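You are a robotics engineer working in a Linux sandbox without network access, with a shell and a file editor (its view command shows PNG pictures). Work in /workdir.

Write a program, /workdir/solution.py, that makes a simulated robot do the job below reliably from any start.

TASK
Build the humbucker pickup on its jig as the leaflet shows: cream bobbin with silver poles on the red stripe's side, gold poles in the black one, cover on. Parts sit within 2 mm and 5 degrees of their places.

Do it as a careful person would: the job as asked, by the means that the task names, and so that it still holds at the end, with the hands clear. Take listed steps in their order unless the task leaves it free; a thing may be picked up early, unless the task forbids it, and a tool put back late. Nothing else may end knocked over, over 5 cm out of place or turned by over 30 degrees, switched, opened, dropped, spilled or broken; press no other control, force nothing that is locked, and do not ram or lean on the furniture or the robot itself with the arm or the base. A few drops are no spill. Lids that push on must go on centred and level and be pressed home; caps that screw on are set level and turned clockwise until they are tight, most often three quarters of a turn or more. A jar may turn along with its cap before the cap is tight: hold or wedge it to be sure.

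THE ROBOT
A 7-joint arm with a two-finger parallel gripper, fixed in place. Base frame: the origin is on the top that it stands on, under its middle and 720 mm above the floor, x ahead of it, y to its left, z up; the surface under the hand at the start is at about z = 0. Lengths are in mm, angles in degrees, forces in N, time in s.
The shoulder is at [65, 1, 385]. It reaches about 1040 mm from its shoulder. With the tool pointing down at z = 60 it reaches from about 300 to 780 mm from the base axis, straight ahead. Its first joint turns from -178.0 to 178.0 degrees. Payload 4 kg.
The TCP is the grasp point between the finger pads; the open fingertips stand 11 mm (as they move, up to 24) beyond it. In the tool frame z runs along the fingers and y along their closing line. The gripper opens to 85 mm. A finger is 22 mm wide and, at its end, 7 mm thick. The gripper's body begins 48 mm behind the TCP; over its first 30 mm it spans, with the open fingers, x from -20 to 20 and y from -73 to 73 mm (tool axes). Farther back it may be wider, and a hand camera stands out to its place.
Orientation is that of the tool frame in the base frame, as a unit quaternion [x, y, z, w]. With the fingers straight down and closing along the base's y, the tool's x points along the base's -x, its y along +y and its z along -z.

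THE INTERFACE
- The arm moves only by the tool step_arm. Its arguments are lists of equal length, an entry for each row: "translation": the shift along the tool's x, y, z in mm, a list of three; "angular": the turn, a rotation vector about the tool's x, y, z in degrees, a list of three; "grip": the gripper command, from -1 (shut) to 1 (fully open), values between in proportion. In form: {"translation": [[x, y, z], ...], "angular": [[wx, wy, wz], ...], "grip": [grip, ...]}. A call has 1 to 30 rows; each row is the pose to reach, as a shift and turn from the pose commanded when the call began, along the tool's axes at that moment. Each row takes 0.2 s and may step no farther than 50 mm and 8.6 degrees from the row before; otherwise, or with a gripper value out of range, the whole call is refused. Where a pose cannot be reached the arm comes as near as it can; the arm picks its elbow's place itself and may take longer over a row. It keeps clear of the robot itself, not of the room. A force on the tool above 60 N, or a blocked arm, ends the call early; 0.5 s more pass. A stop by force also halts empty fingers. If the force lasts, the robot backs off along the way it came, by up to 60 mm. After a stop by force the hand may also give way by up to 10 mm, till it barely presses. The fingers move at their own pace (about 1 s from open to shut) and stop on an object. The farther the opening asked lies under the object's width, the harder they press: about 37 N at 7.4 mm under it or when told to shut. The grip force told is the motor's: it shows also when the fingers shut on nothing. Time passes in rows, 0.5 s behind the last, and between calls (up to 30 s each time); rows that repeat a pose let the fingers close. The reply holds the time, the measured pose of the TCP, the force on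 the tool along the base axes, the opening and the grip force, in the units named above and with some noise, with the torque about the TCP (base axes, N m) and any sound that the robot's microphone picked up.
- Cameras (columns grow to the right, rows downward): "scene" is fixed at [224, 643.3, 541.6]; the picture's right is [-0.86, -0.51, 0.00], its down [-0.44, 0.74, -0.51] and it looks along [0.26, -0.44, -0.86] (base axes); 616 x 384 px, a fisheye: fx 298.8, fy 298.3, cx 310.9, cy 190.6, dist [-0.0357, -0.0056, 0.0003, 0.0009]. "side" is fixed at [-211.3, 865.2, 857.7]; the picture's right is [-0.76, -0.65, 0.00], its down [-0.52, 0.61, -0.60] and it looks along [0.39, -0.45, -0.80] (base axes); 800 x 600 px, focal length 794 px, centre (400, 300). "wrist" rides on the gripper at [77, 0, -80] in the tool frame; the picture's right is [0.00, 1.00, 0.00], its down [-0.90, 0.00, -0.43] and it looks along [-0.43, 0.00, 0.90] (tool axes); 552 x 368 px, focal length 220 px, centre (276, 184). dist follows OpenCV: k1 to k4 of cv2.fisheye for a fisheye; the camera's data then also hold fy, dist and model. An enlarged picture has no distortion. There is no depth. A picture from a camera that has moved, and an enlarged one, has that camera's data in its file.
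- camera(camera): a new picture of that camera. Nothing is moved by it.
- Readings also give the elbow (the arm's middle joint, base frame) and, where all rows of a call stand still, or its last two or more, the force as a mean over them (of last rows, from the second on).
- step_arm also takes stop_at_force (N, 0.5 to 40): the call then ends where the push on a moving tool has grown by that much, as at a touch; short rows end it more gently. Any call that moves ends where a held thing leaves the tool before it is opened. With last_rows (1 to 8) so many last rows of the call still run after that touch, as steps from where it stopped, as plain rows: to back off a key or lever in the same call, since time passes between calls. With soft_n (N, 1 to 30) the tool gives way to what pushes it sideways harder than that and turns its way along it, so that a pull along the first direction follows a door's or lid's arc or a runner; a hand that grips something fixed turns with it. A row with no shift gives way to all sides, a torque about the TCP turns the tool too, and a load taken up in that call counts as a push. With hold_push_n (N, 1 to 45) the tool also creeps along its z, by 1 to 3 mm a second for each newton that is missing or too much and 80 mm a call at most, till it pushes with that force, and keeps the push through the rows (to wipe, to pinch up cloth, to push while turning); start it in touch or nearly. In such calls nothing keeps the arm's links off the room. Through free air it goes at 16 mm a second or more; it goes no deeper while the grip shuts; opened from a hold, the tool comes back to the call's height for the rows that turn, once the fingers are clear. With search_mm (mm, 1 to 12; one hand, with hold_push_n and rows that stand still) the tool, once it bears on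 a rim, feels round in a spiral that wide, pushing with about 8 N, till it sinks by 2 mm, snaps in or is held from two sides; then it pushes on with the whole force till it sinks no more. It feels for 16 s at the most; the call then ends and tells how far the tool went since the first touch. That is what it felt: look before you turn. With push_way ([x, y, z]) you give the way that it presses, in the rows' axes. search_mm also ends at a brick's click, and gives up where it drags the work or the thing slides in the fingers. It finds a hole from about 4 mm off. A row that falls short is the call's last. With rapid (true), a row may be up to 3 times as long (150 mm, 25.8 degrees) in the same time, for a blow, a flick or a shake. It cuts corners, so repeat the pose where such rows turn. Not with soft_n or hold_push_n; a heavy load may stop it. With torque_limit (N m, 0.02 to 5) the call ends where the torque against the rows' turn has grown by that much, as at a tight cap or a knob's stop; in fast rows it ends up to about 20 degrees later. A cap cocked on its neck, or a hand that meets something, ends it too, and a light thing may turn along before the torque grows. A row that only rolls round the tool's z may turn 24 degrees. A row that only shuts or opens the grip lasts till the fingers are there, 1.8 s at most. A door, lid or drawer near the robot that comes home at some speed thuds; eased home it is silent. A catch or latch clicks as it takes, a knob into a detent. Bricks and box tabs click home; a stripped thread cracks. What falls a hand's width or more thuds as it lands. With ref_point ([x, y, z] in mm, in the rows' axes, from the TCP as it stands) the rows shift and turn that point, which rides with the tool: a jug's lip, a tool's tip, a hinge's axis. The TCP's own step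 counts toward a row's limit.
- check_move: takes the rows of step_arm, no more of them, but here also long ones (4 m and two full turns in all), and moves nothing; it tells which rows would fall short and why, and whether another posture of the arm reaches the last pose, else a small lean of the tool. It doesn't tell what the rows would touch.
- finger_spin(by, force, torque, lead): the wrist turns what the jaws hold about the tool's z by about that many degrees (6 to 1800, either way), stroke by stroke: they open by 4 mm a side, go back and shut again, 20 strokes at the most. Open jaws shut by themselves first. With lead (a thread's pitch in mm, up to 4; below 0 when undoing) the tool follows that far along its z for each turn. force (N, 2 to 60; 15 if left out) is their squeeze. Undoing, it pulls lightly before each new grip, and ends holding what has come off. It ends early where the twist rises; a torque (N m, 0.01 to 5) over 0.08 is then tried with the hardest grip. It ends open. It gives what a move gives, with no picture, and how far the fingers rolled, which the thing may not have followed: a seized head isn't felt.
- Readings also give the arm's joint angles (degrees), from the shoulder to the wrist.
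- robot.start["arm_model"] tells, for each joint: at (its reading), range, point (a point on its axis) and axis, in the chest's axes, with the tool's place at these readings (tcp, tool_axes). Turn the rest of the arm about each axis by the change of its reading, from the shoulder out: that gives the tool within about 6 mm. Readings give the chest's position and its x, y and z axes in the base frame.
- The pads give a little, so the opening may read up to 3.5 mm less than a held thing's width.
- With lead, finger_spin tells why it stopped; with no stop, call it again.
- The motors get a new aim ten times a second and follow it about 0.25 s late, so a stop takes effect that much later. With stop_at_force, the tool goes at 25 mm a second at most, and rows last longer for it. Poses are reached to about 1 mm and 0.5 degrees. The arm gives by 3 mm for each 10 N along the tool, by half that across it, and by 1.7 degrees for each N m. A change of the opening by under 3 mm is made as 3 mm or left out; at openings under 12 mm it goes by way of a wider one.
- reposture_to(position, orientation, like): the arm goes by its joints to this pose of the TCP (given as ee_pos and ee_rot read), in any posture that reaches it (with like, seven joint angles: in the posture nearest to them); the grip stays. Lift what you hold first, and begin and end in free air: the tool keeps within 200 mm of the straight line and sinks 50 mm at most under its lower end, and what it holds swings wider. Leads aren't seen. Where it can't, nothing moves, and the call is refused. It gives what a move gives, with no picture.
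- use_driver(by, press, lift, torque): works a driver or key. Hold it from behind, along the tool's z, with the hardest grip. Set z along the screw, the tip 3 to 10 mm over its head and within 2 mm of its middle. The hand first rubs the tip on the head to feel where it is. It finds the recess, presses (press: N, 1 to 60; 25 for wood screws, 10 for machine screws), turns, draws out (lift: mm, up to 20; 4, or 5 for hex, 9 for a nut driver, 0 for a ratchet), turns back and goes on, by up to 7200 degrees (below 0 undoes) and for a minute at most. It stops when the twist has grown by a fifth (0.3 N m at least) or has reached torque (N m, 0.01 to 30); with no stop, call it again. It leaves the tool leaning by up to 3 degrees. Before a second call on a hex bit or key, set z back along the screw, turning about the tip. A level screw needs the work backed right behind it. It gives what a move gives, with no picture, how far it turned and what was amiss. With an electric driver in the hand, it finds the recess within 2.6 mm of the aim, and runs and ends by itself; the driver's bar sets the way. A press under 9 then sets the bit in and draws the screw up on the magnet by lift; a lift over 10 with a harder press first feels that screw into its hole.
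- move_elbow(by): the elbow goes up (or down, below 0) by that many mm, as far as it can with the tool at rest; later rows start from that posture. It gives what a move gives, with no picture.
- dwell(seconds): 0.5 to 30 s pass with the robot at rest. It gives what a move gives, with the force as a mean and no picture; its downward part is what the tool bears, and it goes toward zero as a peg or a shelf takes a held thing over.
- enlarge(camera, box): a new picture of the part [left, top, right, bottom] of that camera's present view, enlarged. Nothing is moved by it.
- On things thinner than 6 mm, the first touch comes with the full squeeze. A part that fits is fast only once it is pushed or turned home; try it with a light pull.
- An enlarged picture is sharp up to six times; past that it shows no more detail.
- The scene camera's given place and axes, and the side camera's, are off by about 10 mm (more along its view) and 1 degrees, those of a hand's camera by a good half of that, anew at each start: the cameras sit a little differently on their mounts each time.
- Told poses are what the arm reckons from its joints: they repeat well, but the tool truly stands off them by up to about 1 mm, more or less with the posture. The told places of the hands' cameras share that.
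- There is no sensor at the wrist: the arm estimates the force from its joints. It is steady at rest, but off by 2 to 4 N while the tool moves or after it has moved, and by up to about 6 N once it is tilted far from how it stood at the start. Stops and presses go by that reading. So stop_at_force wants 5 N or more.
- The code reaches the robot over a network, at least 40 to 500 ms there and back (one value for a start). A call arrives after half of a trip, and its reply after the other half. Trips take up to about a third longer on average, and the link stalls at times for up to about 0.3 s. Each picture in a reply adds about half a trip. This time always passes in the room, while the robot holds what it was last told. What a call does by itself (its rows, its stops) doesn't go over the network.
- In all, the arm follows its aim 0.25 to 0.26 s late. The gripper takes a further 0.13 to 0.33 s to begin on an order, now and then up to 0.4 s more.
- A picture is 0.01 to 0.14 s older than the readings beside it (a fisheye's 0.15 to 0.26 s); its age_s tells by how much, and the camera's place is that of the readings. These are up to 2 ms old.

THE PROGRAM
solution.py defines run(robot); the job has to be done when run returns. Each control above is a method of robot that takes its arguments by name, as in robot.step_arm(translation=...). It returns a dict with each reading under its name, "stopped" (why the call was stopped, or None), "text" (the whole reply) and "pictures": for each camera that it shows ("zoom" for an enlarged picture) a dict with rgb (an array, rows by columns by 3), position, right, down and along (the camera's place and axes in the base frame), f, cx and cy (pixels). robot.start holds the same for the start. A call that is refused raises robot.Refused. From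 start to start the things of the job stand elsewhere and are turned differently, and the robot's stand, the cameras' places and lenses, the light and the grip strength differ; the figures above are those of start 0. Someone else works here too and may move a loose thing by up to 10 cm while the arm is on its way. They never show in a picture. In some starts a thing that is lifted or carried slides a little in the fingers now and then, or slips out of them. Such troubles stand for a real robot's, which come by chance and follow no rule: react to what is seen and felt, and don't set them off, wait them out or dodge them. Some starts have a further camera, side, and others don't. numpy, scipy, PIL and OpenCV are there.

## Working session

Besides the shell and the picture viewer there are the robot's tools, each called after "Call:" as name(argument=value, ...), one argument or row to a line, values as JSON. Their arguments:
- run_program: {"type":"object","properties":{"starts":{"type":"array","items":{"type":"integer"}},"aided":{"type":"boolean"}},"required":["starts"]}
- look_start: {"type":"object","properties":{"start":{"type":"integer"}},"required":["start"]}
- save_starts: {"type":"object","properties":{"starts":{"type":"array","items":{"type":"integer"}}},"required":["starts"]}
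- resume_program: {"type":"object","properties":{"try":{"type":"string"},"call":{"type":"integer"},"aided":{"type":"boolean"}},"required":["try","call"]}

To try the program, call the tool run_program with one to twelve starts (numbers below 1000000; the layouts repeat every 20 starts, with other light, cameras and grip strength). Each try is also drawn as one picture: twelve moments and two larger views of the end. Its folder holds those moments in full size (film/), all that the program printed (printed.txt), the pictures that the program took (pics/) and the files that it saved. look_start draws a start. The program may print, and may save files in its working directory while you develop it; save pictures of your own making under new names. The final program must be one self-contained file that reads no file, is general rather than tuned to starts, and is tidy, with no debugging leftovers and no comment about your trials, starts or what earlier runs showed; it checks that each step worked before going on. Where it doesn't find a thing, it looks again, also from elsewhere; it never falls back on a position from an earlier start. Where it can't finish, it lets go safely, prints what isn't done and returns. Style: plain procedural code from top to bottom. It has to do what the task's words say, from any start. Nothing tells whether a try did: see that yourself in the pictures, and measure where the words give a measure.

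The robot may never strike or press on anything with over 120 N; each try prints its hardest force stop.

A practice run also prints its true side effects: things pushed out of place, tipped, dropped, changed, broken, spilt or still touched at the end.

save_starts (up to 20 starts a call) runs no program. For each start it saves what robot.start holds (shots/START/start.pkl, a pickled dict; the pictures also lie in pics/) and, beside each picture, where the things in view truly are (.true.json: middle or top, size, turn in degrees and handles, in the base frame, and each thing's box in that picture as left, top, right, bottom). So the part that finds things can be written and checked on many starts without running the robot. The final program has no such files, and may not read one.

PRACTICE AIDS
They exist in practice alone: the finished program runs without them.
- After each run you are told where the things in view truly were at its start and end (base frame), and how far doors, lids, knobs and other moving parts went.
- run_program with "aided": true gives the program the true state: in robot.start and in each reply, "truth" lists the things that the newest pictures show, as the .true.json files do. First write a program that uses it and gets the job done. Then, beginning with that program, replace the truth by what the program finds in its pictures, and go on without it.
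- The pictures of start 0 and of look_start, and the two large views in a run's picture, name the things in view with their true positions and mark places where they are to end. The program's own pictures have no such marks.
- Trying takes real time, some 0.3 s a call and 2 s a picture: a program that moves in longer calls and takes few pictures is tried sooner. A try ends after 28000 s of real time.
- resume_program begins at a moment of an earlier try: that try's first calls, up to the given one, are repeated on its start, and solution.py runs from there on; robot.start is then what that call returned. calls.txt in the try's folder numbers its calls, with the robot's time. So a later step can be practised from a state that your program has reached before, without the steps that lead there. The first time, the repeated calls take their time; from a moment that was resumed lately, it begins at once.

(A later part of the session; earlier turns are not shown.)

```bash
cd /workdir && cat solution.py | head -520
```

```text
"""Builds the humbucker pickup on its jig: baseplate, bobbins, silver poles, gold poles, cover.

Lengths are in mm and angles in degrees. A pose is a 4 x 4 matrix in the base frame. A part's
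frame lies in the middle of its top face, with x along its length and z up out of that face.
Things are found by fitting their outlines to the edges in the hand camera's pictures.
"""
from collections import Counter, namedtuple
from contextlib import suppress
from functools import lru_cache
from heapq import heapify, heappop, heappush
from itertools import product
from types import SimpleNamespace

import cv2
import numpy as np
from numpy.linalg import inv, norm
from scipy.optimize import least_squares
from scipy.spatial.transform import Rotation

# ---------------------------------------------------------------- the kit

# Length, width and height by shape; "edgewise" is a bobbin that has come to lie on its side.
SIZE = {"plate": (89.0, 45.8, 3.1), "bobbin": (86.4, 21.0, 14.2), "edgewise": (86.4, 14.2, 21.0),
        "pole": (9.5, 9.5, 19.1), "cover": (91.0, 48.3, 16.0)}
HOLES_X = (-28.6, -9.55, 9.55, 28.6)
ROW_Y, PIN_X, EAR_X = 11.0, 38.85, 51.05
BOARD_TOP, RACK_TOP, RACK_FLOOR, JIG_BASE, JIG_TOP = 9.0, 18.0, 13.0, 20.2, 29.3
RACK_AT, JIG_AT, SLATS_AT = (-175, -52), (0, -10), ((135.2, -60), (194.8, -60))
RACK_HOLES = [(RACK_AT[0] + x, RACK_AT[1] + y) for x in (-54, -18, 18, 54) for y in (-21, 21)]
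LEAFLET_WIDTH, LEAFLET_HEIGHT, LEAFLET_LEAN = 420, 265, 20

# The leaflet's steps: name, shape, and the place of the top face in the jig's frame (stripe at -y).
Step = namedtuple("Step", "name shape place")
STEPS = [Step("baseplate", "plate", (0, 0, 32.4)),
         Step("cream bobbin", "bobbin", (0, -ROW_Y, 46.6)),
         Step("black bobbin", "bobbin", (0, ROW_Y, 46.6)),
         *(Step("silver pole", "pole", (x, -ROW_Y, 51.5)) for x in HOLES_X),
         *(Step("gold pole", "pole", (x, ROW_Y, 51.5)) for x in HOLES_X),
         Step("cover", "cover", (0, 0, 48.6))]

# ---------------------------------------------------------------- the robot

SHOULDER = np.array([60.0, 0.0, 385.0])
WRIST_TO_TCP = 310.0
CAMERA_AT = np.array([77.0, 0.0, -80.0])
FULL_OPENING = 85.0


class Trouble(Exception):
    """A step did not go as planned."""


# ---------------------------------------------------------------- poses

def shift(x=0.0, y=0.0, z=0.0):
    pose = np.eye(4)
    pose[:3, 3] = x, y, z
    return pose


def turn(x=0.0, y=0.0, z=0.0):
    """The pose that turns by this rotation vector."""
    pose = np.eye(4)
    pose[:3, :3] = cv2.Rodrigues(np.radians([x, y, z], dtype=float))[0]
    return pose


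def from_vector(vector):
    return shift(*vector[:3]) @ turn(*vector[3:6])


def to_vector(pose):
    return np.r_[pose[:3, 3], Rotation.from_matrix(pose[:3, :3]).as_rotvec(degrees=True)]


def apply(pose, points):
    return np.asarray(points, float) @ pose[:3, :3].T + pose[:3, 3]


def wrap(angle):
    return (angle + 180) % 360 - 180


def yaw_of(pose):
    return np.degrees(np.arctan2(pose[1, 0], pose[0, 0]))


def tilt_of(pose):
    """The angle between the pose's z axis and the vertical, either way up."""
    return np.degrees(np.arccos(min(1.0, abs(pose[2, 2]))))


def alike(pose, other, distance, angle):
    return norm(pose[:3, 3] - other[:3, 3]) < distance and norm(to_vector(inv(pose) @ other)[3:]) < angle


def middle_of(shape, pose):
    return apply(pose, (0, 0, -SIZE[shape][2] / 2))


def pointing_down(point, yaw):
    return shift(*point) @ turn(z=yaw) @ turn(x=180)


def align(source, target):
    """The least turn that takes one unit vector to another."""
    axis = np.cross(source, target)
    angle = np.degrees(np.arctan2(norm(axis), np.dot(source, target)))
    return turn(*(axis / max(norm(axis), 1e-9) * angle))


# ---------------------------------------------------------------- outlines
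# An outline has a row for each sample of an edge: its point and its direction.

def segment(start, end, count):
    start, end = np.array(start, float), np.array(end, float)
    along = (np.arange(count) + 0.5)[:, None] / count
    return np.c_[start + along * (end - start), np.tile((end - start) / norm(end - start), (count, 1))]


def arc(x, y, z, radius, count, first=0, last=360):
    angle = np.radians(first + (np.arange(count) + 0.5) / count * (last - first))
    cos, sin = np.cos(angle), np.sin(angle)
    return np.c_[x + radius * cos, y + radius * sin, np.full(count, z), -sin, cos, np.zeros(count)]


def rectangle(x, y, z, length, width, corner, spacing):
    a, b = length / 2, width / 2
    sides = [((corner - a, -b), (a - corner, -b)), ((a, corner - b), (a, b - corner)),
             ((a - corner, b), (corner - a, b)), ((-a, b - corner), (-a, corner - b))]
    return np.vstack([segment((x + p[0], y + p[1], z), (x + q[0], y + q[1], z),
                              max(3, int(norm(np.subtract(p, q)) / spacing))) for p, q in sides])


def stadium(z, radius):
    return np.vstack([segment((-32.7 * s, -radius * s, z), (32.7 * s, -radius * s, z), 16) for s in (1, -1)]
                     + [arc(32.7 * s, 0, z, radius, 12, -90 * s, 180 - 90 * s) for s in (1, -1)])


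def faces_eye(rim, eye):
    """How squarely the upright wall under each sample of an anticlockwise rim faces the eye."""
    return (eye[0] - rim[:, 0]) * rim[:, 4] - (eye[1] - rim[:, 1]) * rim[:, 3]


def silhouette(rim, depth, eye):
    """A block's outline against its background: where a wall is in view, it is the wall's foot."""
    rim = rim.copy()
    rim[faces_eye(rim, eye) > 0, 2] -= depth
    return rim


JIG_RIM = rectangle(0, 0, JIG_BASE - 0.3, 150, 90, 4, 5)
JIG_STRIPE = rectangle(0, -37.1, JIG_BASE, 91.0, 9.5, 1, 2.5)
JIG_PLATFORM = rectangle(0, 0, JIG_TOP, 115.5, 29.3, 2, 5)
BOARD_RIM = rectangle(0, 0, BOARD_TOP, 520, 200, 4, 12)
RACK_RIM = rectangle(*RACK_AT, RACK_TOP, 140.3, 75, 5, 6)
PLATE_RIM = np.vstack(
    [segment((-40 * s, -22.9 * s, 0), (40 * s, -22.9 * s, 0), 16) for s in (1, -1)]
    + [segment((44.5 * s, a * s, 0), (44.5 * s, (a + 12) * s, 0), 5) for s in (1, -1) for a in (-19, 7)]
    + [arc(EAR_X * s, 0, 0, 5.3, 10, -90 * s, 180 - 90 * s) for s in (1, -1)]
    + [segment((x, y, 0), (x - np.sign(y) * 5, y, 0), 3)
       for x, y in ((46, -5.3), (51, 5.3), (-51, -5.3), (-46, 5.3))])
PLATE_HOLES = np.vstack([arc(EAR_X * s, 0, 0, 2.3, 12) for s in (1, -1)])
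BOBBIN_HOLES = np.vstack([arc(x, 0, 0, 4.9, 16) for x in HOLES_X])
BOBBIN_FACE = np.vstack([stadium(0, 10.5), BOBBIN_HOLES] + [arc(PIN_X * s, 0, 0, 1.75, 8) for s in (1, -1)])
WINDING_FOOT = stadium(-12.6, 9.3)
FLANGES = np.vstack([stadium(z, 10.5) for z in (0, -2.2, -12, -14.2)])
WINDING_ENDS = np.vstack([segment((x, 0, -2.5), (x, 0, -11.7), 10) for x in (-42, 42)])
COVER_RIM = rectangle(0, 0, 0, 91, 48.3, 4, 3.5)
COVER_HOLES = np.vstack([arc(x, y, 0, 5.2, 12) for x in HOLES_X for y in (-ROW_Y, ROW_Y)])
POLE_RADIUS, POLE_FACE, CHAMFER = 4.75, 4.05, 0.75
POLE_RING = arc(0, 0, 0, 1, 24)
POLE_HOLE = arc(0, 0, -4.9, 4.9, 32)
POLE_TOP = np.vstack([arc(0, 0, 0, POLE_FACE, 32), arc(0, 0, -CHAMFER, POLE_RADIUS, 32)])


def pole_outline(eye):
    """The edges of a chamfered cylinder that can be seen from the eye."""
    length = SIZE["pole"][2]
    outward = POLE_RING[:, :3]
    edges = []
    for end, up in ((0.0, 1.0), (-length, -1.0)):
        axis = np.array([0, 0, up])
        bevel = (outward + axis) / np.sqrt(2)
        for radius, z, face in ((POLE_FACE, end, axis), (POLE_RADIUS, end - up * CHAMFER, outward)):
            points = outward * radius + [0, 0, z]
            seen = np.maximum(((eye - points) * bevel).sum(1), ((eye - points) * face).sum(1)) > 0
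            edges.append(np.c_[points, POLE_RING[:, 3:]][seen])
    spread = np.degrees(np.arccos(POLE_RADIUS / max(norm(eye[:2]), POLE_RADIUS)))
    return np.vstack(edges + [pole_lines(eye, (-spread, spread), 14)])


def pole_lines(eye, angles, count):
    """Lines along a pole's side, at these angles from where it faces the eye."""
    angles = np.arctan2(eye[1], eye[0]) + np.radians(np.repeat(angles, count))
    lines = np.zeros((len(angles), 6))
    lines[:, 0], lines[:, 1], lines[:, 5] = POLE_RADIUS * np.cos(angles), POLE_RADIUS * np.sin(angles), 1
    lines[:, 2] = np.resize(np.linspace(-1.7, 1.7 - SIZE["pole"][2], count), len(angles))
    return lines


def outline(shape, eye):
    """The edges to look for from this eye, both in the shape's own frame.

    A shape is a name, or a list of names with their poses."""
    if isinstance(shape, list):
        return np.vstack([transformed(pose, outline(piece, apply(inv(pose), eye))) for piece, pose in shape])
    if shape == "streaks":
        return pole_lines(eye, (-45, -22, 0, 22, 45), 8)
    if shape == "pole top":
        return POLE_TOP
    if shape == "hole":
        return POLE_HOLE
    if shape == "pole":
        return pole_outline(eye)
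    if shape == "bobbin":
        return np.vstack([BOBBIN_FACE, WINDING_FOOT[faces_eye(WINDING_FOOT, eye) > 0.18 * eye[2]]])
    if shape == "flanges":
        holes = [transformed(shift(z=z), BOBBIN_HOLES) for z, up in ((0, 1), (-14.2, -1))
                 if (eye[2] - z) * up > 0.17 * norm(eye)]
        return np.vstack([FLANGES[faces_eye(FLANGES, eye) > 0.3 * norm(eye)], WINDING_ENDS, *holes])
    if shape == "edgewise":
        return outline([("flanges", shift(0, 7.1, -10.5) @ turn(x=-90))], eye)
    if shape == "plate":
        return np.vstack([silhouette(PLATE_RIM, 2.8, eye), PLATE_HOLES])
    if shape == "cover":
        return np.vstack([silhouette(COVER_RIM, 15.7, eye), COVER_HOLES])
    if shape == "board":
        return np.vstack([BOARD_RIM, silhouette(RACK_RIM, RACK_TOP - BOARD_TOP, eye)])
    base = np.vstack([silhouette(JIG_RIM, JIG_BASE - BOARD_TOP - 0.5, eye), JIG_STRIPE])
    return np.vstack([base, JIG_PLATFORM]) if shape == "bare jig" else base


def transformed(pose, edges):
    return np.c_[apply(pose, edges[:, :3]), edges[:, 3:] @ pose[:3, :3].T]


# ---------------------------------------------------------------- pictures

def make_view(picture, mount=np.eye(4), tool=None, opening=None):
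    """A picture with its camera's pose; mount corrects the told pose, tool places the fingers."""
    told = shift(*picture["position"])
    axes = np.array([picture["right"], picture["down"], picture["along"]], float).T
    told[:3, :3] = Rotation.from_matrix(axes).as_matrix()
    rgb = np.asarray(picture["rgb"], np.float32)
    logs = np.log(cv2.GaussianBlur(rgb, (0, 0), 0.8) + 25)
    mixing = np.array([[0.33, 0.33, 0.33], [0.7, 0, -0.7], [-0.6, 1.2, -0.6]], np.float32)
    return SimpleNamespace(
        rgb=rgb, tones=logs @ mixing.T, told=told, pose=told @ mount, tool=tool, opening=opening,
        focal=np.array([picture["f"], picture.get("fy", picture["f"])]),
        centre=np.array([picture["cx"], picture["cy"]]) - 0.5,
        fisheye=picture["dist"] if picture.get("model") == "fisheye" else None)


def to_pixels(view, points):
    """Where points given in the camera's frame lie in the picture."""
    flat = points[..., :2] / np.maximum(points[..., 2:], 1.0)
    if view.fisheye is not None:
        radius = np.maximum(norm(flat, axis=-1, keepdims=True), 1e-9)
        angle = np.arctan(radius)
        flat = flat / radius * angle * np.polyval([*view.fisheye[::-1], 1], angle ** 2)
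    return view.centre + view.focal * flat


def sample(image, pixels, border=cv2.BORDER_REPLICATE):
    grid = np.clip(pixels, -1e4, 1e4).astype(np.float32).reshape(len(pixels), -1, 2)
    values = cv2.remap(image, grid, None, cv2.INTER_LINEAR, borderMode=border)
    return values.reshape(*pixels.shape[:-1], -1)


def tip_reach(opening):
    """How far the fingertips stand beyond the TCP."""
    return float(np.interp(opening, [10, 21, 46, 65, 85], [24.2, 24.0, 21.5, 17.7, 11.0]))


@lru_cache
def finger_boxes(opening):
    """The fingers and the gripper's body, as pairs of corners in the tool's frame."""
    tip, y = tip_reach(opening), opening / 2
    one = [((-11, y, tip - 38), (11, y + 7, tip)),
           ((-11, y + 7, tip - 38), (11, y + 13, tip - 13)),
           ((-14, y, tip - 62), (14, y + 30, tip - 36))]
    other = [((low[0], -high[1], low[2]), (high[0], -low[1], high[2])) for low, high in one]
    return np.array(one + other + [((-20, -52 - y / 2, -80), (20, 52 + y / 2, -42))], float)


def in_sight(view, points):
    """Which of these points (base frame) lie in the picture and are not hidden by the hand."""
    pixels = to_pixels(view, apply(inv(view.pose), points))
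    seen = ((pixels > 3) & (pixels < np.array(view.rgb.shape[1::-1]) - 4)).all(-1)
    if view.tool is not None:
        into = inv(view.tool)
        eye, boxes = apply(into, view.pose[:3, 3]), finger_boxes(view.opening)
        rays = apply(into, points)[..., None, :] - eye + 1e-9
        a, b = (boxes[:, 0] - 0.7 - eye) / rays, (boxes[:, 1] + 0.7 - eye) / rays
        seen &= (np.maximum(np.minimum(a, b).max(-1), 0) > np.minimum(np.maximum(a, b).min(-1), 1)).all(-1)
    return seen


def colour_at(view, points):
    """The median colour of those of the points that are in sight, or None."""
    points = points[in_sight(view, points)]
    if len(points) < 3:
        return None
    return np.median(sample(view.rgb, to_pixels(view, apply(inv(view.pose), points))), axis=0)


# ---------------------------------------------------------------- fitting an outline

def visible_edges(view, shape, pose, hidden=None):
    """The shape's edges that this view can show, in the shape's frame, and their share of all."""
    eye = apply(inv(pose), view.pose[:3, 3])
    edges = outline(shape, eye)
    rays = edges[:, :3] - eye
    endwise = np.abs((rays * edges[:, 3:]).sum(1)) / norm(rays, axis=1) > 0.97
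    points = apply(pose, edges[:, :3])
    keep = in_sight(view, points) & ~endwise
    if hidden is not None:
        keep &= ~hidden(view.pose[:3, 3], points)
    return edges[keep], keep.mean()


def edge_profiles(view, edges, offsets):
    """The picture's contrast across and along each edge (camera frame) at these offsets in pixels."""
    pixels = to_pixels(view, edges[:, :3])
    along = to_pixels(view, edges[:, :3] + 0.01 * edges[:, 3:]) - pixels
    along /= np.maximum(norm(along, axis=1, keepdims=True), 1e-9)
    across = along[:, ::-1] * [1, -1]
    grid = pixels[:, None] + offsets[:, None] * across[:, None]

    def tones(sideways, lengthways):
        return sample(view.tones, grid + (sideways * across + lengthways * along)[:, None])

    a, b, c, d = tones(0.8, 1), tones(0.8, -1), tones(-0.8, 1), tones(-0.8, -1)
    return pixels, across, norm(a + b - c - d, axis=2) / 2, 0.8 * norm(a + c - b - d, axis=2) / 2


def nearest_edges(view, edges, reach):
    """For each edge sample: the likeliest picture edge within reach, its normal and a weight."""
    span = max(1.5, reach * view.focal[0] / np.median(edges[:, 2]))
    offsets = np.linspace(-span, span, 2 * int(min(np.ceil(span * 1.5), 20)) + 1)
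    pixels, across, crosswise, lengthwise = edge_profiles(view, edges, offsets)
    contrast = np.maximum(crosswise - lengthwise, 0)
    before, here, after = contrast[:, :-2], contrast[:, 1:-1], contrast[:, 2:]
    merit = np.sqrt(here) * (here >= before) * (here >= after) * np.exp(-(offsets[1:-1] / span) ** 2)
    best = np.arange(len(edges)), merit.argmax(1)
    bend = np.minimum(before[best] - 2 * here[best] + after[best], -1e-6)
    fraction = np.clip((before[best] - after[best]) / (2 * bend), -0.5, 0.5)
    found = offsets[1:-1][best[1]] + fraction * (offsets[1] - offsets[0])
    weight = here[best] ** 2 / (here[best] ** 2 + 0.03 ** 2) * (merit[best] > 0)
    return pixels + found[:, None] * across, across, weight


def support(shape, pose, views, hidden=None):
    """How well the pictures bear out the outline, in all its directions: 0 for chance, 1 at best."""
    scores = []
    for view in views:
        edges, share = visible_edges(view, shape, pose, hidden)
        if share < 0.35:
            continue
        edges = transformed(inv(view.pose) @ pose, edges)
        slack = max(0.7, 0.25 * view.focal[0] / np.median(edges[:, 2]))
        _, across, *contrasts = edge_profiles(view, edges, np.array([-slack, 0, slack]))
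        crosswise, lengthwise = np.square(contrasts).mean(2)
        agreement = (crosswise - lengthwise) / (crosswise + lengthwise + 0.04 ** 2)
        parallel = np.abs(across @ across.T) > 0.8
        scores.append((agreement.mean() + (parallel @ agreement / np.maximum(parallel.sum(1), 1)).min()) / 2)
    return float(np.mean(scores)) if scores else 0.0


def fit(shape, guess, views, spread, reaches, frame=None, hidden=None):
    """The pose near this guess that lays the shape's outline on the pictures' edges, and its support.

    spread holds the expected shifts along and turns about the axes of frame (the guess's own);
    reaches tells, round by round, how far from the outline an edge is looked for."""
    frame = guess if frame is None else frame
    local = inv(frame) @ guess
    steps = np.diag(spread)[np.array(spread) > 0]
    change = np.zeros(len(steps))
    for reach in reaches:
        poses = np.array([frame @ from_vector(nudged @ steps) @ local
                          for nudged in [change, *(change + 0.01 * np.eye(len(steps)))]])
        errors, slopes, weights = [], [], []
        for view in views:
            edges, _ = visible_edges(view, shape, poses[0], hidden)
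            if len(edges) < 8:
                continue
            seen_at = inv(view.pose) @ poses
            targets, across, weight = nearest_edges(view, transformed(seen_at[0], edges), reach)
            points = edges[:, :3] @ seen_at[:, :3, :3].transpose(0, 2, 1) + seen_at[:, None, :3, 3]
            misses = ((to_pixels(view, points) - targets) * across).sum(2) * points[0, :, 2] / view.focal[0]
            errors.append(misses[0])
            slopes.append((misses[1:] - misses[0]).T / 0.01)
            weights.append(weight)
        if not errors:
            break
        errors, slopes, weights = np.concatenate(errors), np.vstack(slopes), np.concatenate(weights)
        step = np.zeros(len(steps))
        for width in (reach, 0.7 * reach, 0.5 * reach, 0.5 * reach):
            trust = weights / (1 + ((errors + slopes @ step) / width) ** 2) ** 2 / (0.3 + 0.5 * reach) ** 2
            step = -np.linalg.solve(slopes.T @ (trust[:, None] * slopes) + np.eye(len(steps)),
                                    slopes.T @ (trust * errors) + change)
        change = change + step
    pose = frame @ from_vector(change @ steps) @ local
    return pose, support(shape, pose, views, hidden)


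def best_fit(shape, guesses, views, spread, reaches, frame=None, hidden=None):
    """The fit from the first guess, unless another guess leads to a clearly better one."""
    best = fit(shape, guesses[0], views, spread, reaches, frame, hidden)
    to_beat = best[1] + 0.12
    for guess in guesses[1:]:
        if to_beat > 0.8:
            break
        other = fit(shape, guess, views, spread, reaches, frame, hidden)
        if other[1] > to_beat:
            best, to_beat = other, other[1]
    return best


# ---------------------------------------------------------------- searching a plane

def plan_grid(frame, half_size, step, z):
    """A level grid of points (base frame) round the origin of frame."""
    x, y = (np.arange(-int(half / step), int(half / step) + 1) * step for half in half_size)
    grid = apply(frame, np.stack([*np.meshgrid(x, y), np.zeros((len(y), len(x)))], axis=-1))
    grid[..., 2] = z
    return grid


def plan_view(view, image, grid):
    """The image as it would look from above if all of it lay at the grid's height."""
    local = apply(inv(view.pose), grid)
    ratio = norm(grid[0, 1] - grid[0, 0]) * view.focal[0] / max(np.median(local[..., 2]), 50)
    if ratio > 1.3:
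        image = cv2.GaussianBlur(image, (0, 0), 0.4 * ratio)
    seen = cv2.resize(in_sight(view, grid[::4, ::4]).astype(np.float32), grid.shape[1::-1]) > 0.99
    return sample(image, to_pixels(view, local)), seen


def edge_field(view, grid):
    """Edge strength times the doubled direction of the gradient, as complex numbers on the grid."""
    tones, seen = plan_view(view, view.tones, grid)
    slope = (cv2.Sobel(tones, cv2.CV_32F, 1, 0) + 1j * cv2.Sobel(tones, cv2.CV_32F, 0, 1)) / 4
    field = (slope ** 2).sum(2)
    return field / (np.abs(field) + 0.06 ** 2) * seen, seen


def softened(field, sigma):
    return cv2.GaussianBlur(field.real, (0, 0), sigma) + 1j * cv2.GaussianBlur(field.imag, (0, 0), sigma)


def match(field, edges, step, yaws):
    """For each grid point, the best agreement of the outline with the field, and the yaw for it."""
    radius = int(norm(edges[:, :2], axis=1).max() / step) + 2
    size = [cv2.getOptimalDFTSize(n + radius) for n in np.maximum(field.shape, radius + 2)]
    spectrum = np.fft.fft2(field.astype(np.complex64), size)
    best, best_yaw = np.full(field.shape, -1.0), np.zeros(field.shape)
    for yaw in yaws:
        turned = transformed(turn(z=yaw), edges)
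        cells = np.round(-turned[:, :2] / step).astype(int)
        kernel = np.zeros(size, np.complex64)
        np.add.at(kernel, (cells[:, 1], cells[:, 0]), -(turned[:, 3] - 1j * turned[:, 4]) ** 2 / len(edges))
        score = np.fft.ifft2(spectrum * np.fft.fft2(kernel)).real[:field.shape[0], :field.shape[1]]
        best_yaw[score > best] = yaw
        best = np.maximum(best, score)
    return best, best_yaw


def peaks(score, spacing, least, most):
    """The highest grid points, at least spacing cells apart."""
    score, found = score.astype(np.float32), []
    while len(found) < most and score.max() > least:
        row, column = np.unravel_index(score.argmax(), score.shape)
        found.append((row, column))
        cv2.circle(score, (int(column), int(row)), int(spacing), -1, -1)
    return found


# ---------------------------------------------------------------- what stands in the hand's way

def block(top, size, rounding=0.0):
    """An obstacle: the pose of its top face, its size, and the radius of its upright edges."""
    middle, half = top @ shift(z=-size[2] / 2), np.array(size) / 2
    return SimpleNamespace(into=inv(middle), half=half, rounding=rounding,
                           top=middle[2, 3] + np.abs(middle[2, :3]) @ half)


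def part_blocks(shape, pose):
    blocks = [block(pose, SIZE[shape], {"pole": POLE_RADIUS, "bobbin": 10.5}.get(shape, 2.0))]
    if shape == "plate":
        blocks.append(block(pose, (113, 10.6, 3.1), 5))
        blocks += [block(pose @ shift(x, y, 10), (4.4, 4.4, 10), 2.2)
                   for x in (-PIN_X, PIN_X) for y in (-ROW_Y, ROW_Y)]
    return blocks


def fixtures(cell):
    """The table, the board with its rack and slats, the jig and the leaflet."""
    blocks = [block(np.eye(4), (4000, 4000, 100))]
    if cell.board is not None:
        blocks += [block(cell.board @ shift(z=BOARD_TOP), (520, 200, BOARD_TOP)),
                   block(cell.board @ shift(*RACK_AT, RACK_TOP), (140.3, 75, 9)),
                   block(cell.jig @ shift(z=JIG_BASE), (150, 90, JIG_BASE - BOARD_TOP)),
                   block(cell.jig @ shift(z=JIG_TOP), (115.5, 29.3, JIG_TOP - JIG_BASE))]
        blocks += [block(cell.board @ shift(*slat, RACK_TOP), (7.4, 28.8, 9)) for slat in SLATS_AT]
        blocks += [block(cell.jig @ shift(x, 0, 38), (5, 5, 9), 2.5) for x in (-EAR_X, EAR_X)]
    if cell.leaflet is not None:
        slant = LEAFLET_HEIGHT / np.cos(np.radians(LEAFLET_LEAN))
        face = cell.leaflet @ turn(x=90 - LEAFLET_LEAN) @ shift(0, slant / 2, 4)
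        blocks.append(block(face, (LEAFLET_WIDTH + 16, slant + 10, 90)))
    return blocks


def obstacles(cell, without=None):
    parts = [part for part in cell.loose + cell.built if part is not without]
    return fixtures(cell) + [b for part in parts for b in part_blocks(part.shape, part.pose)]


def distances(blocks, points):
```

```bash
cd /workdir && sed -n 520,1130p solution.py
```

```text
def distances(blocks, points):
    """How far each point is from the nearest block; negative inside one."""
    nearest = np.full(points.shape[:-1], np.inf)
    for b in blocks:
        over = np.abs(apply(b.into, points)) - b.half
        x, y = over[..., 0] + b.rounding, over[..., 1] + b.rounding
        side = np.hypot(np.maximum(x, 0), np.maximum(y, 0)) + np.minimum(np.maximum(x, y), 0) - b.rounding
        gap = np.hypot(np.maximum(side, 0), np.maximum(over[..., 2], 0))
        nearest = np.minimum(nearest, gap + np.minimum(np.maximum(side, over[..., 2]), 0))
    return nearest


def box_points(low, high, spacing):
    axes = [np.linspace(a, b, int(np.ceil((b - a) / spacing)) + 1) for a, b in zip(low, high)]
    points = np.stack(np.meshgrid(*axes), axis=-1).reshape(-1, 3)
    return points[(np.isclose(points, low) | np.isclose(points, high)).any(1)]


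@lru_cache
def hand_balls(opening, spacing=4.0):
    """The hand as balls in the tool's frame: rows of centre and radius."""
    groups = []
    for index, (low, high) in enumerate(finger_boxes(opening)):
        pad = index in (0, 3)
        groups.append((box_points(low, high, spacing if pad else 2.5 * spacing), 0 if pad else 2))
    camera = apply(shift(*CAMERA_AT) @ turn(y=-25.5), box_points((-13, -13, -26), (13, 13, 0), 13))
    groups += [(camera, 8), (box_points((40, -46, -170), (78, 46, -118), 24), 10),
               (box_points((-58, -18, -145), (-40, 18, -105), 24), 10),
               (np.array([(0, 0, z) for z in range(-330, -100, 20)]), 56)]
    return np.vstack([np.c_[points, np.full(len(points), radius)] for points, radius in groups])


def load_balls(shape, in_hand, spacing=10.0):
    length, width, height = SIZE[shape]
    length = 113 if shape == "plate" else length
    points = box_points((-length / 2, -width / 2, -height), (length / 2, width / 2, 0), spacing)
    return np.c_[apply(in_hand, points), np.zeros(len(points))]


def clearance(blocks, balls, poses):
    """The least gap between the balls and the blocks over these tool poses, up to 30 mm."""
    poses = np.asarray(poses).reshape(-1, 4, 4)
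    points = (balls[:, :3] @ poses[:, :3, :3].transpose(0, 2, 1) + poses[:, None, :3, 3]).reshape(-1, 3)
    radii = np.tile(balls[:, 3], len(poses))
    soles, least = points[:, 2] - radii, 30.0
    for b in blocks:
        near = soles < b.top + least
        if near.any():
            least = min(least, (distances([b], points[near]) - radii[near]).min())
    return float(least)


def hidden_by(parts):
    """A test for the points that these parts hide from an eye."""
    blocks = [b for part in parts for b in part_blocks(part.shape, part.pose)[:2]]

    def hidden(eye, points):
        rays = (eye - points) / norm(eye - points, axis=1, keepdims=True)
        return distances(blocks, points[:, None] + np.arange(2, 80, 2.5)[:, None] * rays[:, None]).min(1) < 0.5

    return hidden


def floor_height(cell, points):
    """The height of the fixed surface under each of these points."""
    on_board, on_jig = apply(inv(cell.board), points)[..., :2], apply(inv(cell.jig), points)[..., :2]
    height = np.zeros(points.shape[:-1])
    for place, half, top in ((on_board, (260, 100), BOARD_TOP), (on_board - RACK_AT, (70, 37.5), RACK_TOP),
                             *((on_board - slat, (3.7, 14.4), RACK_TOP) for slat in SLATS_AT),
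                             (on_jig, (75, 45), JIG_BASE), (on_jig, (57.7, 14.6), JIG_TOP)):
        height[(np.abs(place) < half).all(-1)] = top
    for hole in RACK_HOLES:
        height[norm(on_board - hole, axis=-1) < 3] = RACK_FLOOR
    return height


def covered_height(cell, points):
    """The height of the top of the baseplate, bobbin or cover over each point; 0 where there is none."""
    height = np.zeros(points.shape[:-1])
    for part in cell.loose + cell.built:
        if part.shape != "pole":
            plan = shift(*middle_of(part.shape, part.pose)) @ turn(z=yaw_of(part.pose))
            inside = (np.abs(apply(inv(plan), points)[..., :2]) < np.array(SIZE[part.shape][:2]) / 2).all(-1)
            height[inside] = np.maximum(height[inside], round(part.pose[2, 3]))
    return height


def behind_leaflet(cell, points):
    local = apply(inv(cell.leaflet), points)
    return (local[..., 1] > -3) & (np.abs(local[..., 0]) < LEAFLET_WIDTH / 2 + 10)


# ---------------------------------------------------------------- moving

def note(cell, reply):
    """Keeps the readings of a reply."""
    cell.tool = shift(*reply["ee_pos"])
    cell.tool[:3, :3] = Rotation.from_quat(reply["ee_rot"]).as_matrix()
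    cell.reading = reply
    return reply


def as_rows(cell, poses):
    rows = np.array([to_vector(inv(cell.aim) @ pose) for pose in poses])
    for before, row in zip(rows, rows[1:]):
        if norm(row[3:] - before[3:]) > 180:
            row[3:] *= 1 - 360 / max(norm(row[3:]), 1e-6)
    return dict(translation=rows[:, :3].tolist(), angular=rows[:, 3:].tolist(),
                grip=[2 * cell.opening / FULL_OPENING - 1] * len(rows))


def send(cell, poses, **options):
    """Runs the poses as rows and tells why they were stopped, if they were.

    Rows count from the commanded pose, which is not told: it is carried along and averaged with
    the readings, which scatter round it."""
    for first in range(0, len(poses), 20):
        chunk = poses[first:first + 20]
        reply = note(cell, cell.robot.step_arm(**as_rows(cell, chunk), **options))
        miss = to_vector(inv(chunk[-1]) @ cell.tool)
        unloaded = norm(reply["force"]) < 7
        fell_short = norm(miss[:3]) > (4 if unloaded else 20) or norm(miss[3:]) > 4
        if reply["stopped"] or fell_short or "hold_push_n" in options:
            cell.aim, cell.readings = cell.tool, 1
            return reply["stopped"] or ("the arm fell short" if fell_short else None)
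        cell.readings += 1
        cell.aim = chunk[-1] @ from_vector(miss * max(0.15, 1 / cell.readings) * unloaded)
    return None


def line_to(start, goal, step, swing=6.0):
    change = to_vector(inv(start) @ goal)
    count = int(np.ceil(max(norm(change[:3]) / step, norm(change[3:]) / swing, 1e-6)))
    return [start @ from_vector(change * (k + 1) / count) for k in range(count)]


def glide(cell, goal, step=12.0, **options):
    """Goes straight to a pose near by."""
    return send(cell, line_to(cell.aim, goal, step) + [goal], **options)


def set_opening(cell, opening):
    cell.opening = float(np.clip(opening, 0, FULL_OPENING))
    if abs(cell.reading["grip_width"] - cell.opening) > 1:
        send(cell, [cell.aim] * 4)


def rise(cell, height):
    """Backs straight up until the TCP is at least this high."""
    if cell.aim[2, 3] < height:
        glide(cell, shift(z=height - cell.aim[2, 3]) @ cell.aim, 25)


def to_polar(pose):
    """Radius, bearing and height of the TCP, the tool's lean, and its yaw from straight outward."""
    x, y, z = pose[:3, 3] - [*SHOULDER[:2], 0]
    bearing = np.degrees(np.arctan2(y, x))
    local = turn(z=-bearing) @ pose
    lean = align(np.array([0.0, 0.0, -1.0]), local[:3, 2])
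    return np.r_[np.hypot(x, y), bearing, z, to_vector(lean)[3:5], yaw_of(inv(lean) @ local)]


def from_polar(polar):
    radius, bearing, z, lean_x, lean_y, yaw = polar
    return (shift(*SHOULDER[:2]) @ turn(z=bearing) @ shift(radius, 0, z) @ turn(lean_x, lean_y)
            @ pointing_down((0, 0, 0), yaw))


def strain(pose, slack=0.0):
    """How awkward the pose is for the arm: 0 when easy, infinite when out of reach."""
    stretch = norm(apply(pose, (0, 0, -WRIST_TO_TCP)) - SHOULDER)
    _, _, _, lean_x, lean_y, yaw = to_polar(pose)
    if not 262 - slack < stretch < 716 + slack or abs(yaw) > 155 + slack:
        return np.inf
    return (max(0, 290 - stretch, stretch - 690) / 30 + max(0, abs(yaw) + abs(lean_x) / 2 - 90) / 30
            + max(0, -lean_y - 30) * max(0, stretch - 600) / 3000)


def sweep(start, goal, step):
    """The poses on a way round the shoulder, on which the wrist never passes its stop."""
    a, b = to_polar(start), to_polar(goal)
    change = b - a
    length = norm([change[0], np.radians(change[1]) * max(a[0], b[0]), change[2]])
    swing = norm(change[3:5]) + abs(change[5]) + abs(change[1])
    count = int(np.ceil(max(length / step, swing / 7.5, 1e-6)))
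    return [from_polar(a + change * (k + 1) / count) for k in range(count)]


def route(cell, goal):
    """The lowest free way to the goal, as rows; None if there is none."""
    start, blocks = cell.aim, obstacles(cell)
    balls = hand_balls(round(cell.reading["grip_width"]), 8)
    if cell.held:
        balls = np.vstack([balls, load_balls(cell.held.shape, cell.held.in_hand)])
    needed = min(9.0, clearance(blocks, balls, [start, goal]) - 0.7)
    step = 22 if cell.held else 40
    front = np.zeros(3) if cell.board is None else -cell.board[:3, 1]
    lowest = min(start[2, 3], goal[2, 3])
    for lift, pull in product((None, 0, 15, 30, 50, 80, 130, 220), (0, 60, 130)):
        if lift is None and (pull or cell.held or lowest < 100):
            continue
        stops = [start, goal]
        if lift is not None:
            level = max(start[2, 3], goal[2, 3], lowest + lift)
            raised = [shift(z=level - end[2, 3]) @ end for end in stops]
            stops = [start, raised[0], *[shift(*front * pull) @ end for end in raised], raised[1], goal]
        legs = [(a, b) for a, b in zip(stops, stops[1:]) if not np.allclose(a, b, atol=1e-3)]
        checked = [goal] + [pose for a, b in legs for pose in sweep(a, b, 12)]
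        if all(strain(pose, 12) < np.inf or norm(pose - start) < 60 for pose in checked) \
                and clearance(blocks, balls, checked) > needed:
            return [pose for a, b in legs for pose in sweep(a, b, step) + [b]] or [goal]
    return None


def arm_can(cell, poses):
    """Asks the robot whether it gets through these poses."""
    stride = int(np.ceil(len(poses) / 28))
    try:
        return "fall short" not in cell.robot.check_move(**as_rows(cell, poses[::-stride][::-1]))["text"]
    except cell.robot.Refused:
        return False


def swing_to(cell, bearing):
    """Turns the arm to this bearing, high over the bench; over the robot's mast if that is in the way."""
    rise(cell, 340)
    away = to_polar(cell.aim)[1]
    away += 30 * np.sign(away - bearing)
    past = np.clip(bearing, away - 80, away + 80)
    over = [(420, away, 340, 0, 0, 0), (460, away, 1050, 0, -90, 0), (460, past, 1050, 0, -90, 0),
            (420, past, 340, 0, 0, 0)]
    for polars in ([(420, bearing, 340, 0, 0, 0)], over):
        stops = [cell.aim] + [from_polar(polar) for polar in polars]
        rows = [pose for a, b in zip(stops, stops[1:]) for pose in sweep(a, b, 40) + [b]]
        if arm_can(cell, rows):
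            send(cell, rows)
            return


def raise_elbow(cell):
    """Brings an elbow that has swung aside back over the arm, where it leaves the wrist most room."""
    arm = apply(cell.tool, (0, 0, -WRIST_TO_TCP)) - SHOULDER
    elbow = np.array(cell.reading["elbow"]) - SHOULDER
    side = np.cross(arm, (0, 0, 1))
    if abs(elbow @ side) > 0.5 * norm(np.cross(arm, elbow)) * norm(side) / norm(arm):
        note(cell, cell.robot.move_elbow(by=150))
        cell.aim, cell.readings = cell.tool, 1


def travel(cell, plans):
    """Goes to the stop of the first plan that the arm can follow to its goal, and returns that plan."""
    raise_elbow(cell)
    barred = []
    for plan in plans:
        if any(alike(plan.goal, goal, 25, 7) for goal in barred):
            continue
        rows = route(cell, plan.stop)
        if rows is not None and arm_can(cell, rows + [plan.goal]):
            stopped = send(cell, rows + [plan.stop])
            if stopped:
                raise Trouble(f"a move was stopped: {stopped}")
            return plan
        barred.append(plan.goal)
        if len(barred) == 30:
            break
    raise Trouble("no free way was found")


def cheapest(plans, surcharge):
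    """The plans in the order of their cost plus a surcharge, which is worked out only where needed."""
    queue = [(plan.cost, index, False) for index, plan in enumerate(plans)]
    heapify(queue)
    while queue and queue[0][0] < np.inf:
        cost, index, complete = heappop(queue)
        if complete:
            yield plans[index]
        else:
            heappush(queue, (cost + surcharge(plans[index]), index, True))


# ---------------------------------------------------------------- looking

TOLD_MOUNT = shift(*CAMERA_AT) @ turn(y=-25.47) @ turn(z=90)


def hand_camera(cell, tool):
    """A stand-in for the view that the hand's camera has at this tool pose."""
    return SimpleNamespace(**{**vars(cell.lens), "pose": tool @ TOLD_MOUNT @ cell.mount,
                              "tool": tool, "opening": cell.reading["grip_width"]})


def snap(cell, corners):
    """A picture from the hand's camera, enlarged so that these points fill it."""
    camera = hand_camera(cell, cell.tool)
    size = np.array(camera.rgb.shape[1::-1], float)
    pixels = np.clip(to_pixels(camera, apply(inv(camera.pose), corners)) + 0.5, 0, size)
    half = size / 2 * np.clip((np.ptp(pixels, axis=0) / size).max(), 1 / 6, 1)
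    middle = np.clip((pixels.min(0) + pixels.max(0)) / 2, half, size - half)
    box = np.r_[middle - half, middle + half].round(1).tolist()
    view = make_view(cell.robot.enlarge(camera="wrist", box=box)["pictures"]["zoom"], cell.mount,
                     opening=cell.reading["grip_width"])
    view.tool = view.told @ inv(TOLD_MOUNT)
    return view


def corners_of(frame, half_size):
    return apply(frame, [(x * half_size[0], y * half_size[1], 0) for x in (-1, 1) for y in (-1, 1)])


def viewpoints(cell, corners, offset, yaws):
    """Plans for tool poses, easiest first, that show the corners from about this offset to their middle."""
    middle = corners.mean(0)
    outward = np.r_[middle[:2] - SHOULDER[:2], 0]
    outward /= norm(outward)
    plans = []
    for (rank, yaw), lean, move, farther in product(enumerate(yaws), (0, -12, 12, -24, 24),
                                                    (0, -0.2, 0.2, -0.4, 0.4), (1, 1.3, 1.7)):
        facing = turn(*np.cross(outward, (0, 0, 1)) * lean) @ pointing_down((0, 0, 0), yaw)
        back = turn(z=yaw)[:3, 0] * 0.18 * offset[2]
        tool = shift(*middle + (offset + back + outward * move * offset[2]) * farther) @ facing @ shift(*-CAMERA_AT)
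        cost = strain(tool) + rank * 0.3 + abs(lean) / 15 + abs(move) * 4 + (farther - 1) * 4
        plans.append(SimpleNamespace(cost=cost, stop=tool, goal=tool))
    blocks, balls = obstacles(cell), hand_balls(cell.opening, 8)

    def surcharge(plan):
        usable = in_sight(hand_camera(cell, plan.stop), corners).all() and clearance(blocks, balls, plan.stop) > 12
        return 0 if usable else np.inf

    return cheapest(plans, surcharge)


def look(cell, frame, half_size, offset, yaws):
    corners = corners_of(frame, half_size)
    travel(cell, viewpoints(cell, corners, np.array(offset, float), yaws))
    return snap(cell, corners)


def look_twice(cell, frame, half_size, height, slant=0.35):
    """Two views of a level patch, from over either end of it; from a side where an end is out of reach."""
    yaw = yaw_of(frame)
    yaws = sorted((yaw - 90, yaw + 90), key=lambda option: abs(wrap(option - yaw_of(cell.aim))))
    ends = sorted((-slant, slant), key=lambda end: norm(apply(frame, (end * height, 0, 0)) - cell.aim[:3, 3]))
    views = []
    for x, y in [(end, 0) for end in ends] + [(0, 1.5 * slant), (0, -1.5 * slant)]:
        try:
            views.append(look(cell, frame, half_size, frame[:3, :3] @ (x, y, 1) * height, yaws + [yaw, yaw + 180]))
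        except Trouble:
            rise(cell, 150)
        if len(views) == 2:
            return views
    raise Trouble("no free way to a viewpoint was found")


# ---------------------------------------------------------------- the jig, the board, the leaflet

STRIPE_POINTS = segment((-35, -37.1, JIG_BASE), (35, -37.1, JIG_BASE), 9)[:, :3]


def redness(view, jig):
    colour = colour_at(view, apply(jig, STRIPE_POINTS))
    return 0.0 if colour is None else (colour[0] - 2 * colour[1] + colour[2]) / (colour.sum() + 20)


def jig_candidates(view, frame, half_size, step):
    """Scores and poses of jig-like rectangles with a red stripe, the best first."""
    grid = plan_grid(frame, half_size, step, JIG_BASE)
    field = softened(edge_field(view, grid)[0], 0.8)
    score, yaws = match(field, np.vstack([JIG_RIM, JIG_STRIPE[::2], JIG_PLATFORM]), step, range(0, 360, 4))
    found = []
    for index in peaks(score, 8 / step, 0.15, 15):
        jig = shift(*grid[index][:2]) @ turn(z=yaw_of(frame) + yaws[index])
        red = max(redness(view, jig @ shift(y=y)) for y in (-4, 0, 4))
        if red > 0.15:
            found.append((score[index] + min(red, 0.35), jig))
    return sorted(found, key=lambda candidate: -candidate[0])


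def jig_guesses(cell):
    """Where the jig may be: from the first pictures, then from the hand's camera all round."""
    found = [candidate for picture in cell.robot.start["pictures"].values()
             for candidate in jig_candidates(make_view(picture), shift(250), (550, 750), 2.5)[:2]]
    for _, jig in sorted(found, key=lambda candidate: -candidate[0])[:3]:
        yield jig
    bearing = to_polar(cell.aim)[1]
    for target in sorted(range(-120, 121, 40), key=lambda option: abs(option - bearing)):
        swing_to(cell, target)
        frame = shift(*cell.aim[:2, 3]) @ turn(z=target)
        view = snap(cell, corners_of(frame, (250, 400)))
        for _, jig in jig_candidates(view, frame, (330, 450), 2.0)[:1]:
            yield jig


def find_leaflet(view, board):
    """The pose of the middle of the leaflet's front foot: the edge where wood turns to paper."""
    paper = np.log(view.rgb[..., 2] + 25)
    best = 0.0, board @ shift(0, 140)
    for yaw in np.arange(-20, 20.1, 0.5):
        frame = board @ shift(0, 180) @ turn(z=yaw)
        grid = plan_grid(frame, (400, 70), 2.0, 0.0)
        plan, seen = plan_view(view, paper, grid)
        step = np.clip(plan[3:, :, 0] - plan[:-3, :, 0], 0, 0.4) * seen[3:] * seen[:-3]
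        score = cv2.blur(step, (LEAFLET_WIDTH // 2, 2), borderType=cv2.BORDER_CONSTANT)
        row, column = np.unravel_index(score.argmax(), score.shape)
        if score[row, column] > max(best[0], 0.15):
            best = score[row, column], shift(*grid[row + 1, column]) @ turn(z=yaw_of(frame))
    return best[1]


def jig_in_view(view, guess):
    """The jig's pose in the frame of a camera whose own place is known only roughly."""
    results = []
    for _, jig in jig_candidates(view, guess, (115, 90), 1.2)[:2]:
        ray = apply(jig, (0, 0, JIG_BASE)) - view.pose[:3, 3]
        results += [fit("bare jig", shift(*ray / norm(ray) * depth) @ jig, [view], (6, 6, 10, 1.5, 1.5, 3),
                        (7, 5, 3, 2, 1.5, 1)) for depth in (0, -10, 10)]
    jig, quality = max(results, key=lambda result: result[1], default=(guess, 0))
    if quality < 0.5:
        raise Trouble("the jig is not clear in a picture")
    return inv(view.pose) @ jig


def calibrate(cell, views):
    """Finds the camera's true seat on the hand, and the jig, from views all round the jig."""
    corners = corners_of(shift(z=JIG_BASE), (75, 45))
    rays = [apply(jig_in_view(view, cell.jig), corners) for view in views]

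    def poses(change):
        return cell.mount @ from_vector(change), cell.jig @ shift(*change[6:8]) @ turn(z=change[8])

    def misses(change):
        mount, jig = poses(change)
        seen = [apply(inv(view.told @ mount) @ jig, corners) for view in views]
        off = [(a / a[:, 2:] - b / b[:, 2:])[:, :2] * b[:, 2:] for a, b in zip(seen, rays)]
        return np.r_[np.ravel(off), change[:6] / (6, 6, 8, 0.6, 0.6, 0.6)]

    result = least_squares(misses, np.zeros(9))
    if np.abs(result.fun[:-6]).max() > 3.5:
        raise Trouble("the views of the jig do not agree")
    cell.mount, cell.jig = poses(result.x)
    for view in views:
        view.pose = view.told @ cell.mount


def find_station(cell):
    """Finds the jig, the board and the leaflet, and calibrates the hand's camera on the jig."""
    set_opening(cell, FULL_OPENING)
    for guess in jig_guesses(cell):
        swing_to(cell, to_polar(guess)[1])
        try:
            yaw = yaw_of(guess)
            overview = look(cell, guess @ shift(0, 45), (300, 165), guess[:3, 1] * 10 + (0, 0, 400),
                            (yaw - 90, yaw + 90))
            seen = jig_candidates(overview, guess, (150, 120), 1.5)
            if not seen or seen[0][0] < 0.6:
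                continue
            cell.jig = seen[0][1]
            cell.board = cell.jig @ shift(*np.negative(JIG_AT))
            cell.leaflet = find_leaflet(overview, cell.board)
            bearing = to_polar(cell.jig)[1]
            side = np.sign(to_polar(cell.aim)[5])
            views = [look(cell, cell.jig @ shift(z=JIG_BASE), (90, 60), (0, 0, 185),
                          [bearing + side * (yaw + more) for more in (0, -20, 20)]) for yaw in (120, 40, -40, -120)]
            views += look_twice(cell, cell.jig @ shift(z=JIG_BASE), (90, 60), 240, 0.7)
            calibrate(cell, views + [overview])
            cell.board = fit("board", cell.jig @ shift(*np.negative(JIG_AT)), [overview],
                             (10, 10, 0, 0, 0, 3), (8, 5, 3, 2, 1.5))[0]
            cell.leaflet = find_leaflet(overview, cell.board)
            return
        except Trouble:
            cell.jig = cell.board = cell.leaflet = None
    raise Trouble("the jig was not found")


def new_cell(robot):
    """All that is known of the workplace."""
    cell = SimpleNamespace(robot=robot, opening=FULL_OPENING, readings=1, mount=np.eye(4),
                           lens=make_view(robot.start["pictures"]["wrist"]),
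                           jig=None, board=None, leaflet=None, loose=[], built=[], held=None,
                           surveys=0, looked_at=[], mishaps=[], doubt=None)
    note(cell, robot.start)
    cell.aim = cell.tool
    return cell


# ---------------------------------------------------------------- finding loose parts

# A lying pole: its rim and streaks, and crosswise strokes past its ends that count against longer edges.
POLE_SIDE = np.vstack([rectangle(0, 0, 0, SIZE["pole"][2], 2 * POLE_RADIUS, 1, 1)]
                      + [segment((-8, y, 0), (8, y, 0), 8) for y in (-2.5, 0, 2.5)]
                      + [segment((x, -6, 0), (x, 6, 0), 5) for x in (-19, -16, -13, 13, 16, 19)])
FACES = {"plate": np.vstack([PLATE_RIM, PLATE_HOLES]), "bobbin": BOBBIN_FACE,
         "cover": np.vstack([COVER_RIM, COVER_HOLES]), "edgewise": outline("edgewise", np.array([0, 0, 200]))}


def bobbin_name(views, pose):
    """Tells cream from black by the face's brightness against the whole picture's."""
    face = apply(pose, [(x, y, 0) for x in (-19.2, 0, 19.2) for y in (-6, 0, 6)])
    shades = [colour[1] / np.median(view.rgb[..., 1]) for view in views
              if (colour := colour_at(view, face)) is not None]
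    return "cream bobbin" if min(shades, default=0) > 1.1 else "black bobbin"


def goldness(views, pose):
    """How much less blue the pole reflects than the things round it do."""
    skin = apply(pose, np.vstack([arc(0, 0, z, 3, 12)[:, :3] for z in (-1, -3, -6, -9, -12, -15)]))
    around = apply(shift(*middle_of("pole", pose)), arc(0, 0, 0, 17, 24)[:, :3])
    values = []
    for view in views:
        rgb = [sample(view.rgb, to_pixels(view, apply(inv(view.pose), points))) for points in (skin, around)]
        yellow = [np.log((colours[:, 1] + 8) / (colours[:, 2] + 8)) for colours in rgb]
        values.append(np.percentile(yellow[0], 70) - np.median(yellow[1]))
    return float(np.mean(values))


def as_part(shape, pose, quality, views):
    if shape == "pole":
        name = "gold pole" if goldness(views, pose) > 0.3 else "silver pole"
    else:
        name = {"plate": "baseplate", "edgewise": "bobbin", "cover": "cover"}.get(shape) or bobbin_name(views, pose)
    return SimpleNamespace(name=name, shape=shape, pose=pose, quality=quality, close_up=False, step=None)


def core_of(part):
    """Points well inside a part."""
    length, width, height = SIZE[part.shape]
    return apply(part.pose, list(product(np.linspace(-0.5, 0.5, 5) * max(length - 10, 0),
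                                         np.linspace(-0.5, 0.5, 3) * max(width - 21, 0),
                                         np.array([-0.2, -0.5, -0.8]) * height)))


def overlap(part, other):
    gap = distances(part_blocks(other.shape, other.pose)[:1], core_of(part)).min()
    apart = norm(middle_of(part.shape, part.pose) - middle_of(other.shape, other.pose))
    return gap < (2 if part.shape == "pole" else 0) or apart < 7


def within(frame, half_size, part, margin=0.0):
    return (np.abs(apply(inv(frame), middle_of(part.shape, part.pose))[:2]) < np.add(half_size, margin)).all()


def best_apart(parts):
    """Of parts that would take up the same room, keeps the one that is seen best."""
    kept = []
    for part in sorted(parts, key=lambda part: (part.shape == "pole", -part.quality)):
        if not any(overlap(part, other) for other in kept):
            kept.append(part)
    return kept


def fit_flat_part(shape, guess, views):
    """The best fit of a flat part near this guess, at whatever height and lean it lies."""
    ray = guess[:3, 3] - views[0].pose[:3, 3]
    best = guess, 0.0
    for roll, higher in product((0, -22, 22), (0, -7, 7)):
        start = shift(*ray / ray[2] * higher) @ guess @ turn(x=roll)
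        best = max(best, fit(shape, start, views, (5, 5, 6, 12, 8, 4), (4, 3, 2, 1.5, 1, 0.7)),
                   key=lambda result: result[1])
        if best[1] > 0.83:
            break
    return best


def levelled(cell, part):
    """Takes the small errors of height and lean out of a part that lies flat on a level floor."""
    length, width, height = SIZE[part.shape]
    middle = middle_of(part.shape, part.pose)
    if part.shape == "pole" and tilt_of(part.pose) > 78:
        floor = floor_height(cell, apply(part.pose, [(0, 0, -3), (0, 0, 3 - height)])).max()
        if abs(middle[2] - POLE_RADIUS - floor) < 3:
            heading = yaw_of(part.pose @ turn(y=-90))
            part.pose = shift(*middle[:2], floor + POLE_RADIUS) @ turn(z=heading) @ turn(y=90) @ shift(z=height / 2)
    elif part.shape != "pole" and tilt_of(part.pose) < 8:
        sole = box_points((-length / 2.8, -width / 6, 0), (length / 2.8, width / 6, 0), 3)
        floor = floor_height(cell, apply(part.pose, sole)).max()
        if abs(part.pose[2, 3] - height - floor) < 2.5:
            part.pose = shift(*part.pose[:2, 3], floor + height) @ turn(z=yaw_of(part.pose))
    return part


def find_flat_parts(cell, views, frame, half_size, shapes, levels):
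    """The loose parts of these shapes in the patch, with their tops near one of these heights."""
    found = []
    for shape, level, pair in product(sorted(shapes), levels, (views, views[::-1])):
        grid = plan_grid(frame, np.add(half_size, 40), 1.2, level - 4 * (shape == "plate"))
        score, yaws = match(softened(edge_field(pair[0], grid)[0], 0.8), FACES[shape], 1.2, range(0, 180, 3))
        for index in peaks(score, 10, 0.28, 3):
            guess = SimpleNamespace(shape=shape, pose=shift(*grid[index]) @ turn(z=yaw_of(frame) + yaws[index]))
            if not any(part.quality > 0.8 and overlap(guess, part) for part in found):
                found.append(as_part(shape, *fit_flat_part(shape, guess.pose, pair), views))
    return [levelled(cell, part) for part in found if part.quality > 0.5 and within(frame, half_size, part, 15)
            and distances(fixtures(cell), core_of(part)).min() > -2.5
            and not any(overlap(part, built) for built in cell.built)]


def pole_quality(pose, views):
    """How well all views bear out a pole: its outline, and its top face or the streaks along its side."""
    outlines, marks = [], []
    for view in views:
        if not in_sight(view, apply(pose, [(0, 0, 0), (0, 0, -10)])).all():
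            return 0.0
        own, score = fit("pole", pose, [view], (0.6, 0.6, 0, 0, 0, 0), (0.8, 0.5), shift(*middle_of("pole", pose)))
        outlines.append(score)
        if tilt_of(pose) < 10:
            marks.append(support("pole top", own, [view]))
        else:
            streaks = [support("streaks", own @ shift(z=z), [view]) for z in (0, -20, 20)]
            marks.append(streaks[0] - max(0, *streaks[1:]) / 2)
    return (np.mean(outlines) + min(marks)) / 2


def fit_pole(guess, views):
```

```bash
cd /workdir && for s in 700 701 714 715; do echo == $s; cat runs/028_start$s/printed.txt; done
```

```text
== 700
Trying again: the black bobbin is not where it was seen.
Trying again: a move was stopped: stopped in row 20: the held thing left the tool; the commanded pose is now the measured one.
The pickup is built.
== 701
Trying again: the cover is not seated.
The pickup is built.
== 714
Trying again: a move was stopped: stopped in row 7: the held thing left the tool; the commanded pose is now the measured one.
Trying again: the baseplate is not in the fingers.
Trying again: the baseplate is not in the fingers.
Trying again: the baseplate is not in the fingers.
Trying again: the baseplate is not in the fingers.
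Trying again: the baseplate is not in the fingers.
Trying again: the baseplate is not in the fingers.
Trying again: the baseplate is not in the fingers.
The pickup is built.
== 715
Trying again: the cover does not go in.
The pickup is built.
```

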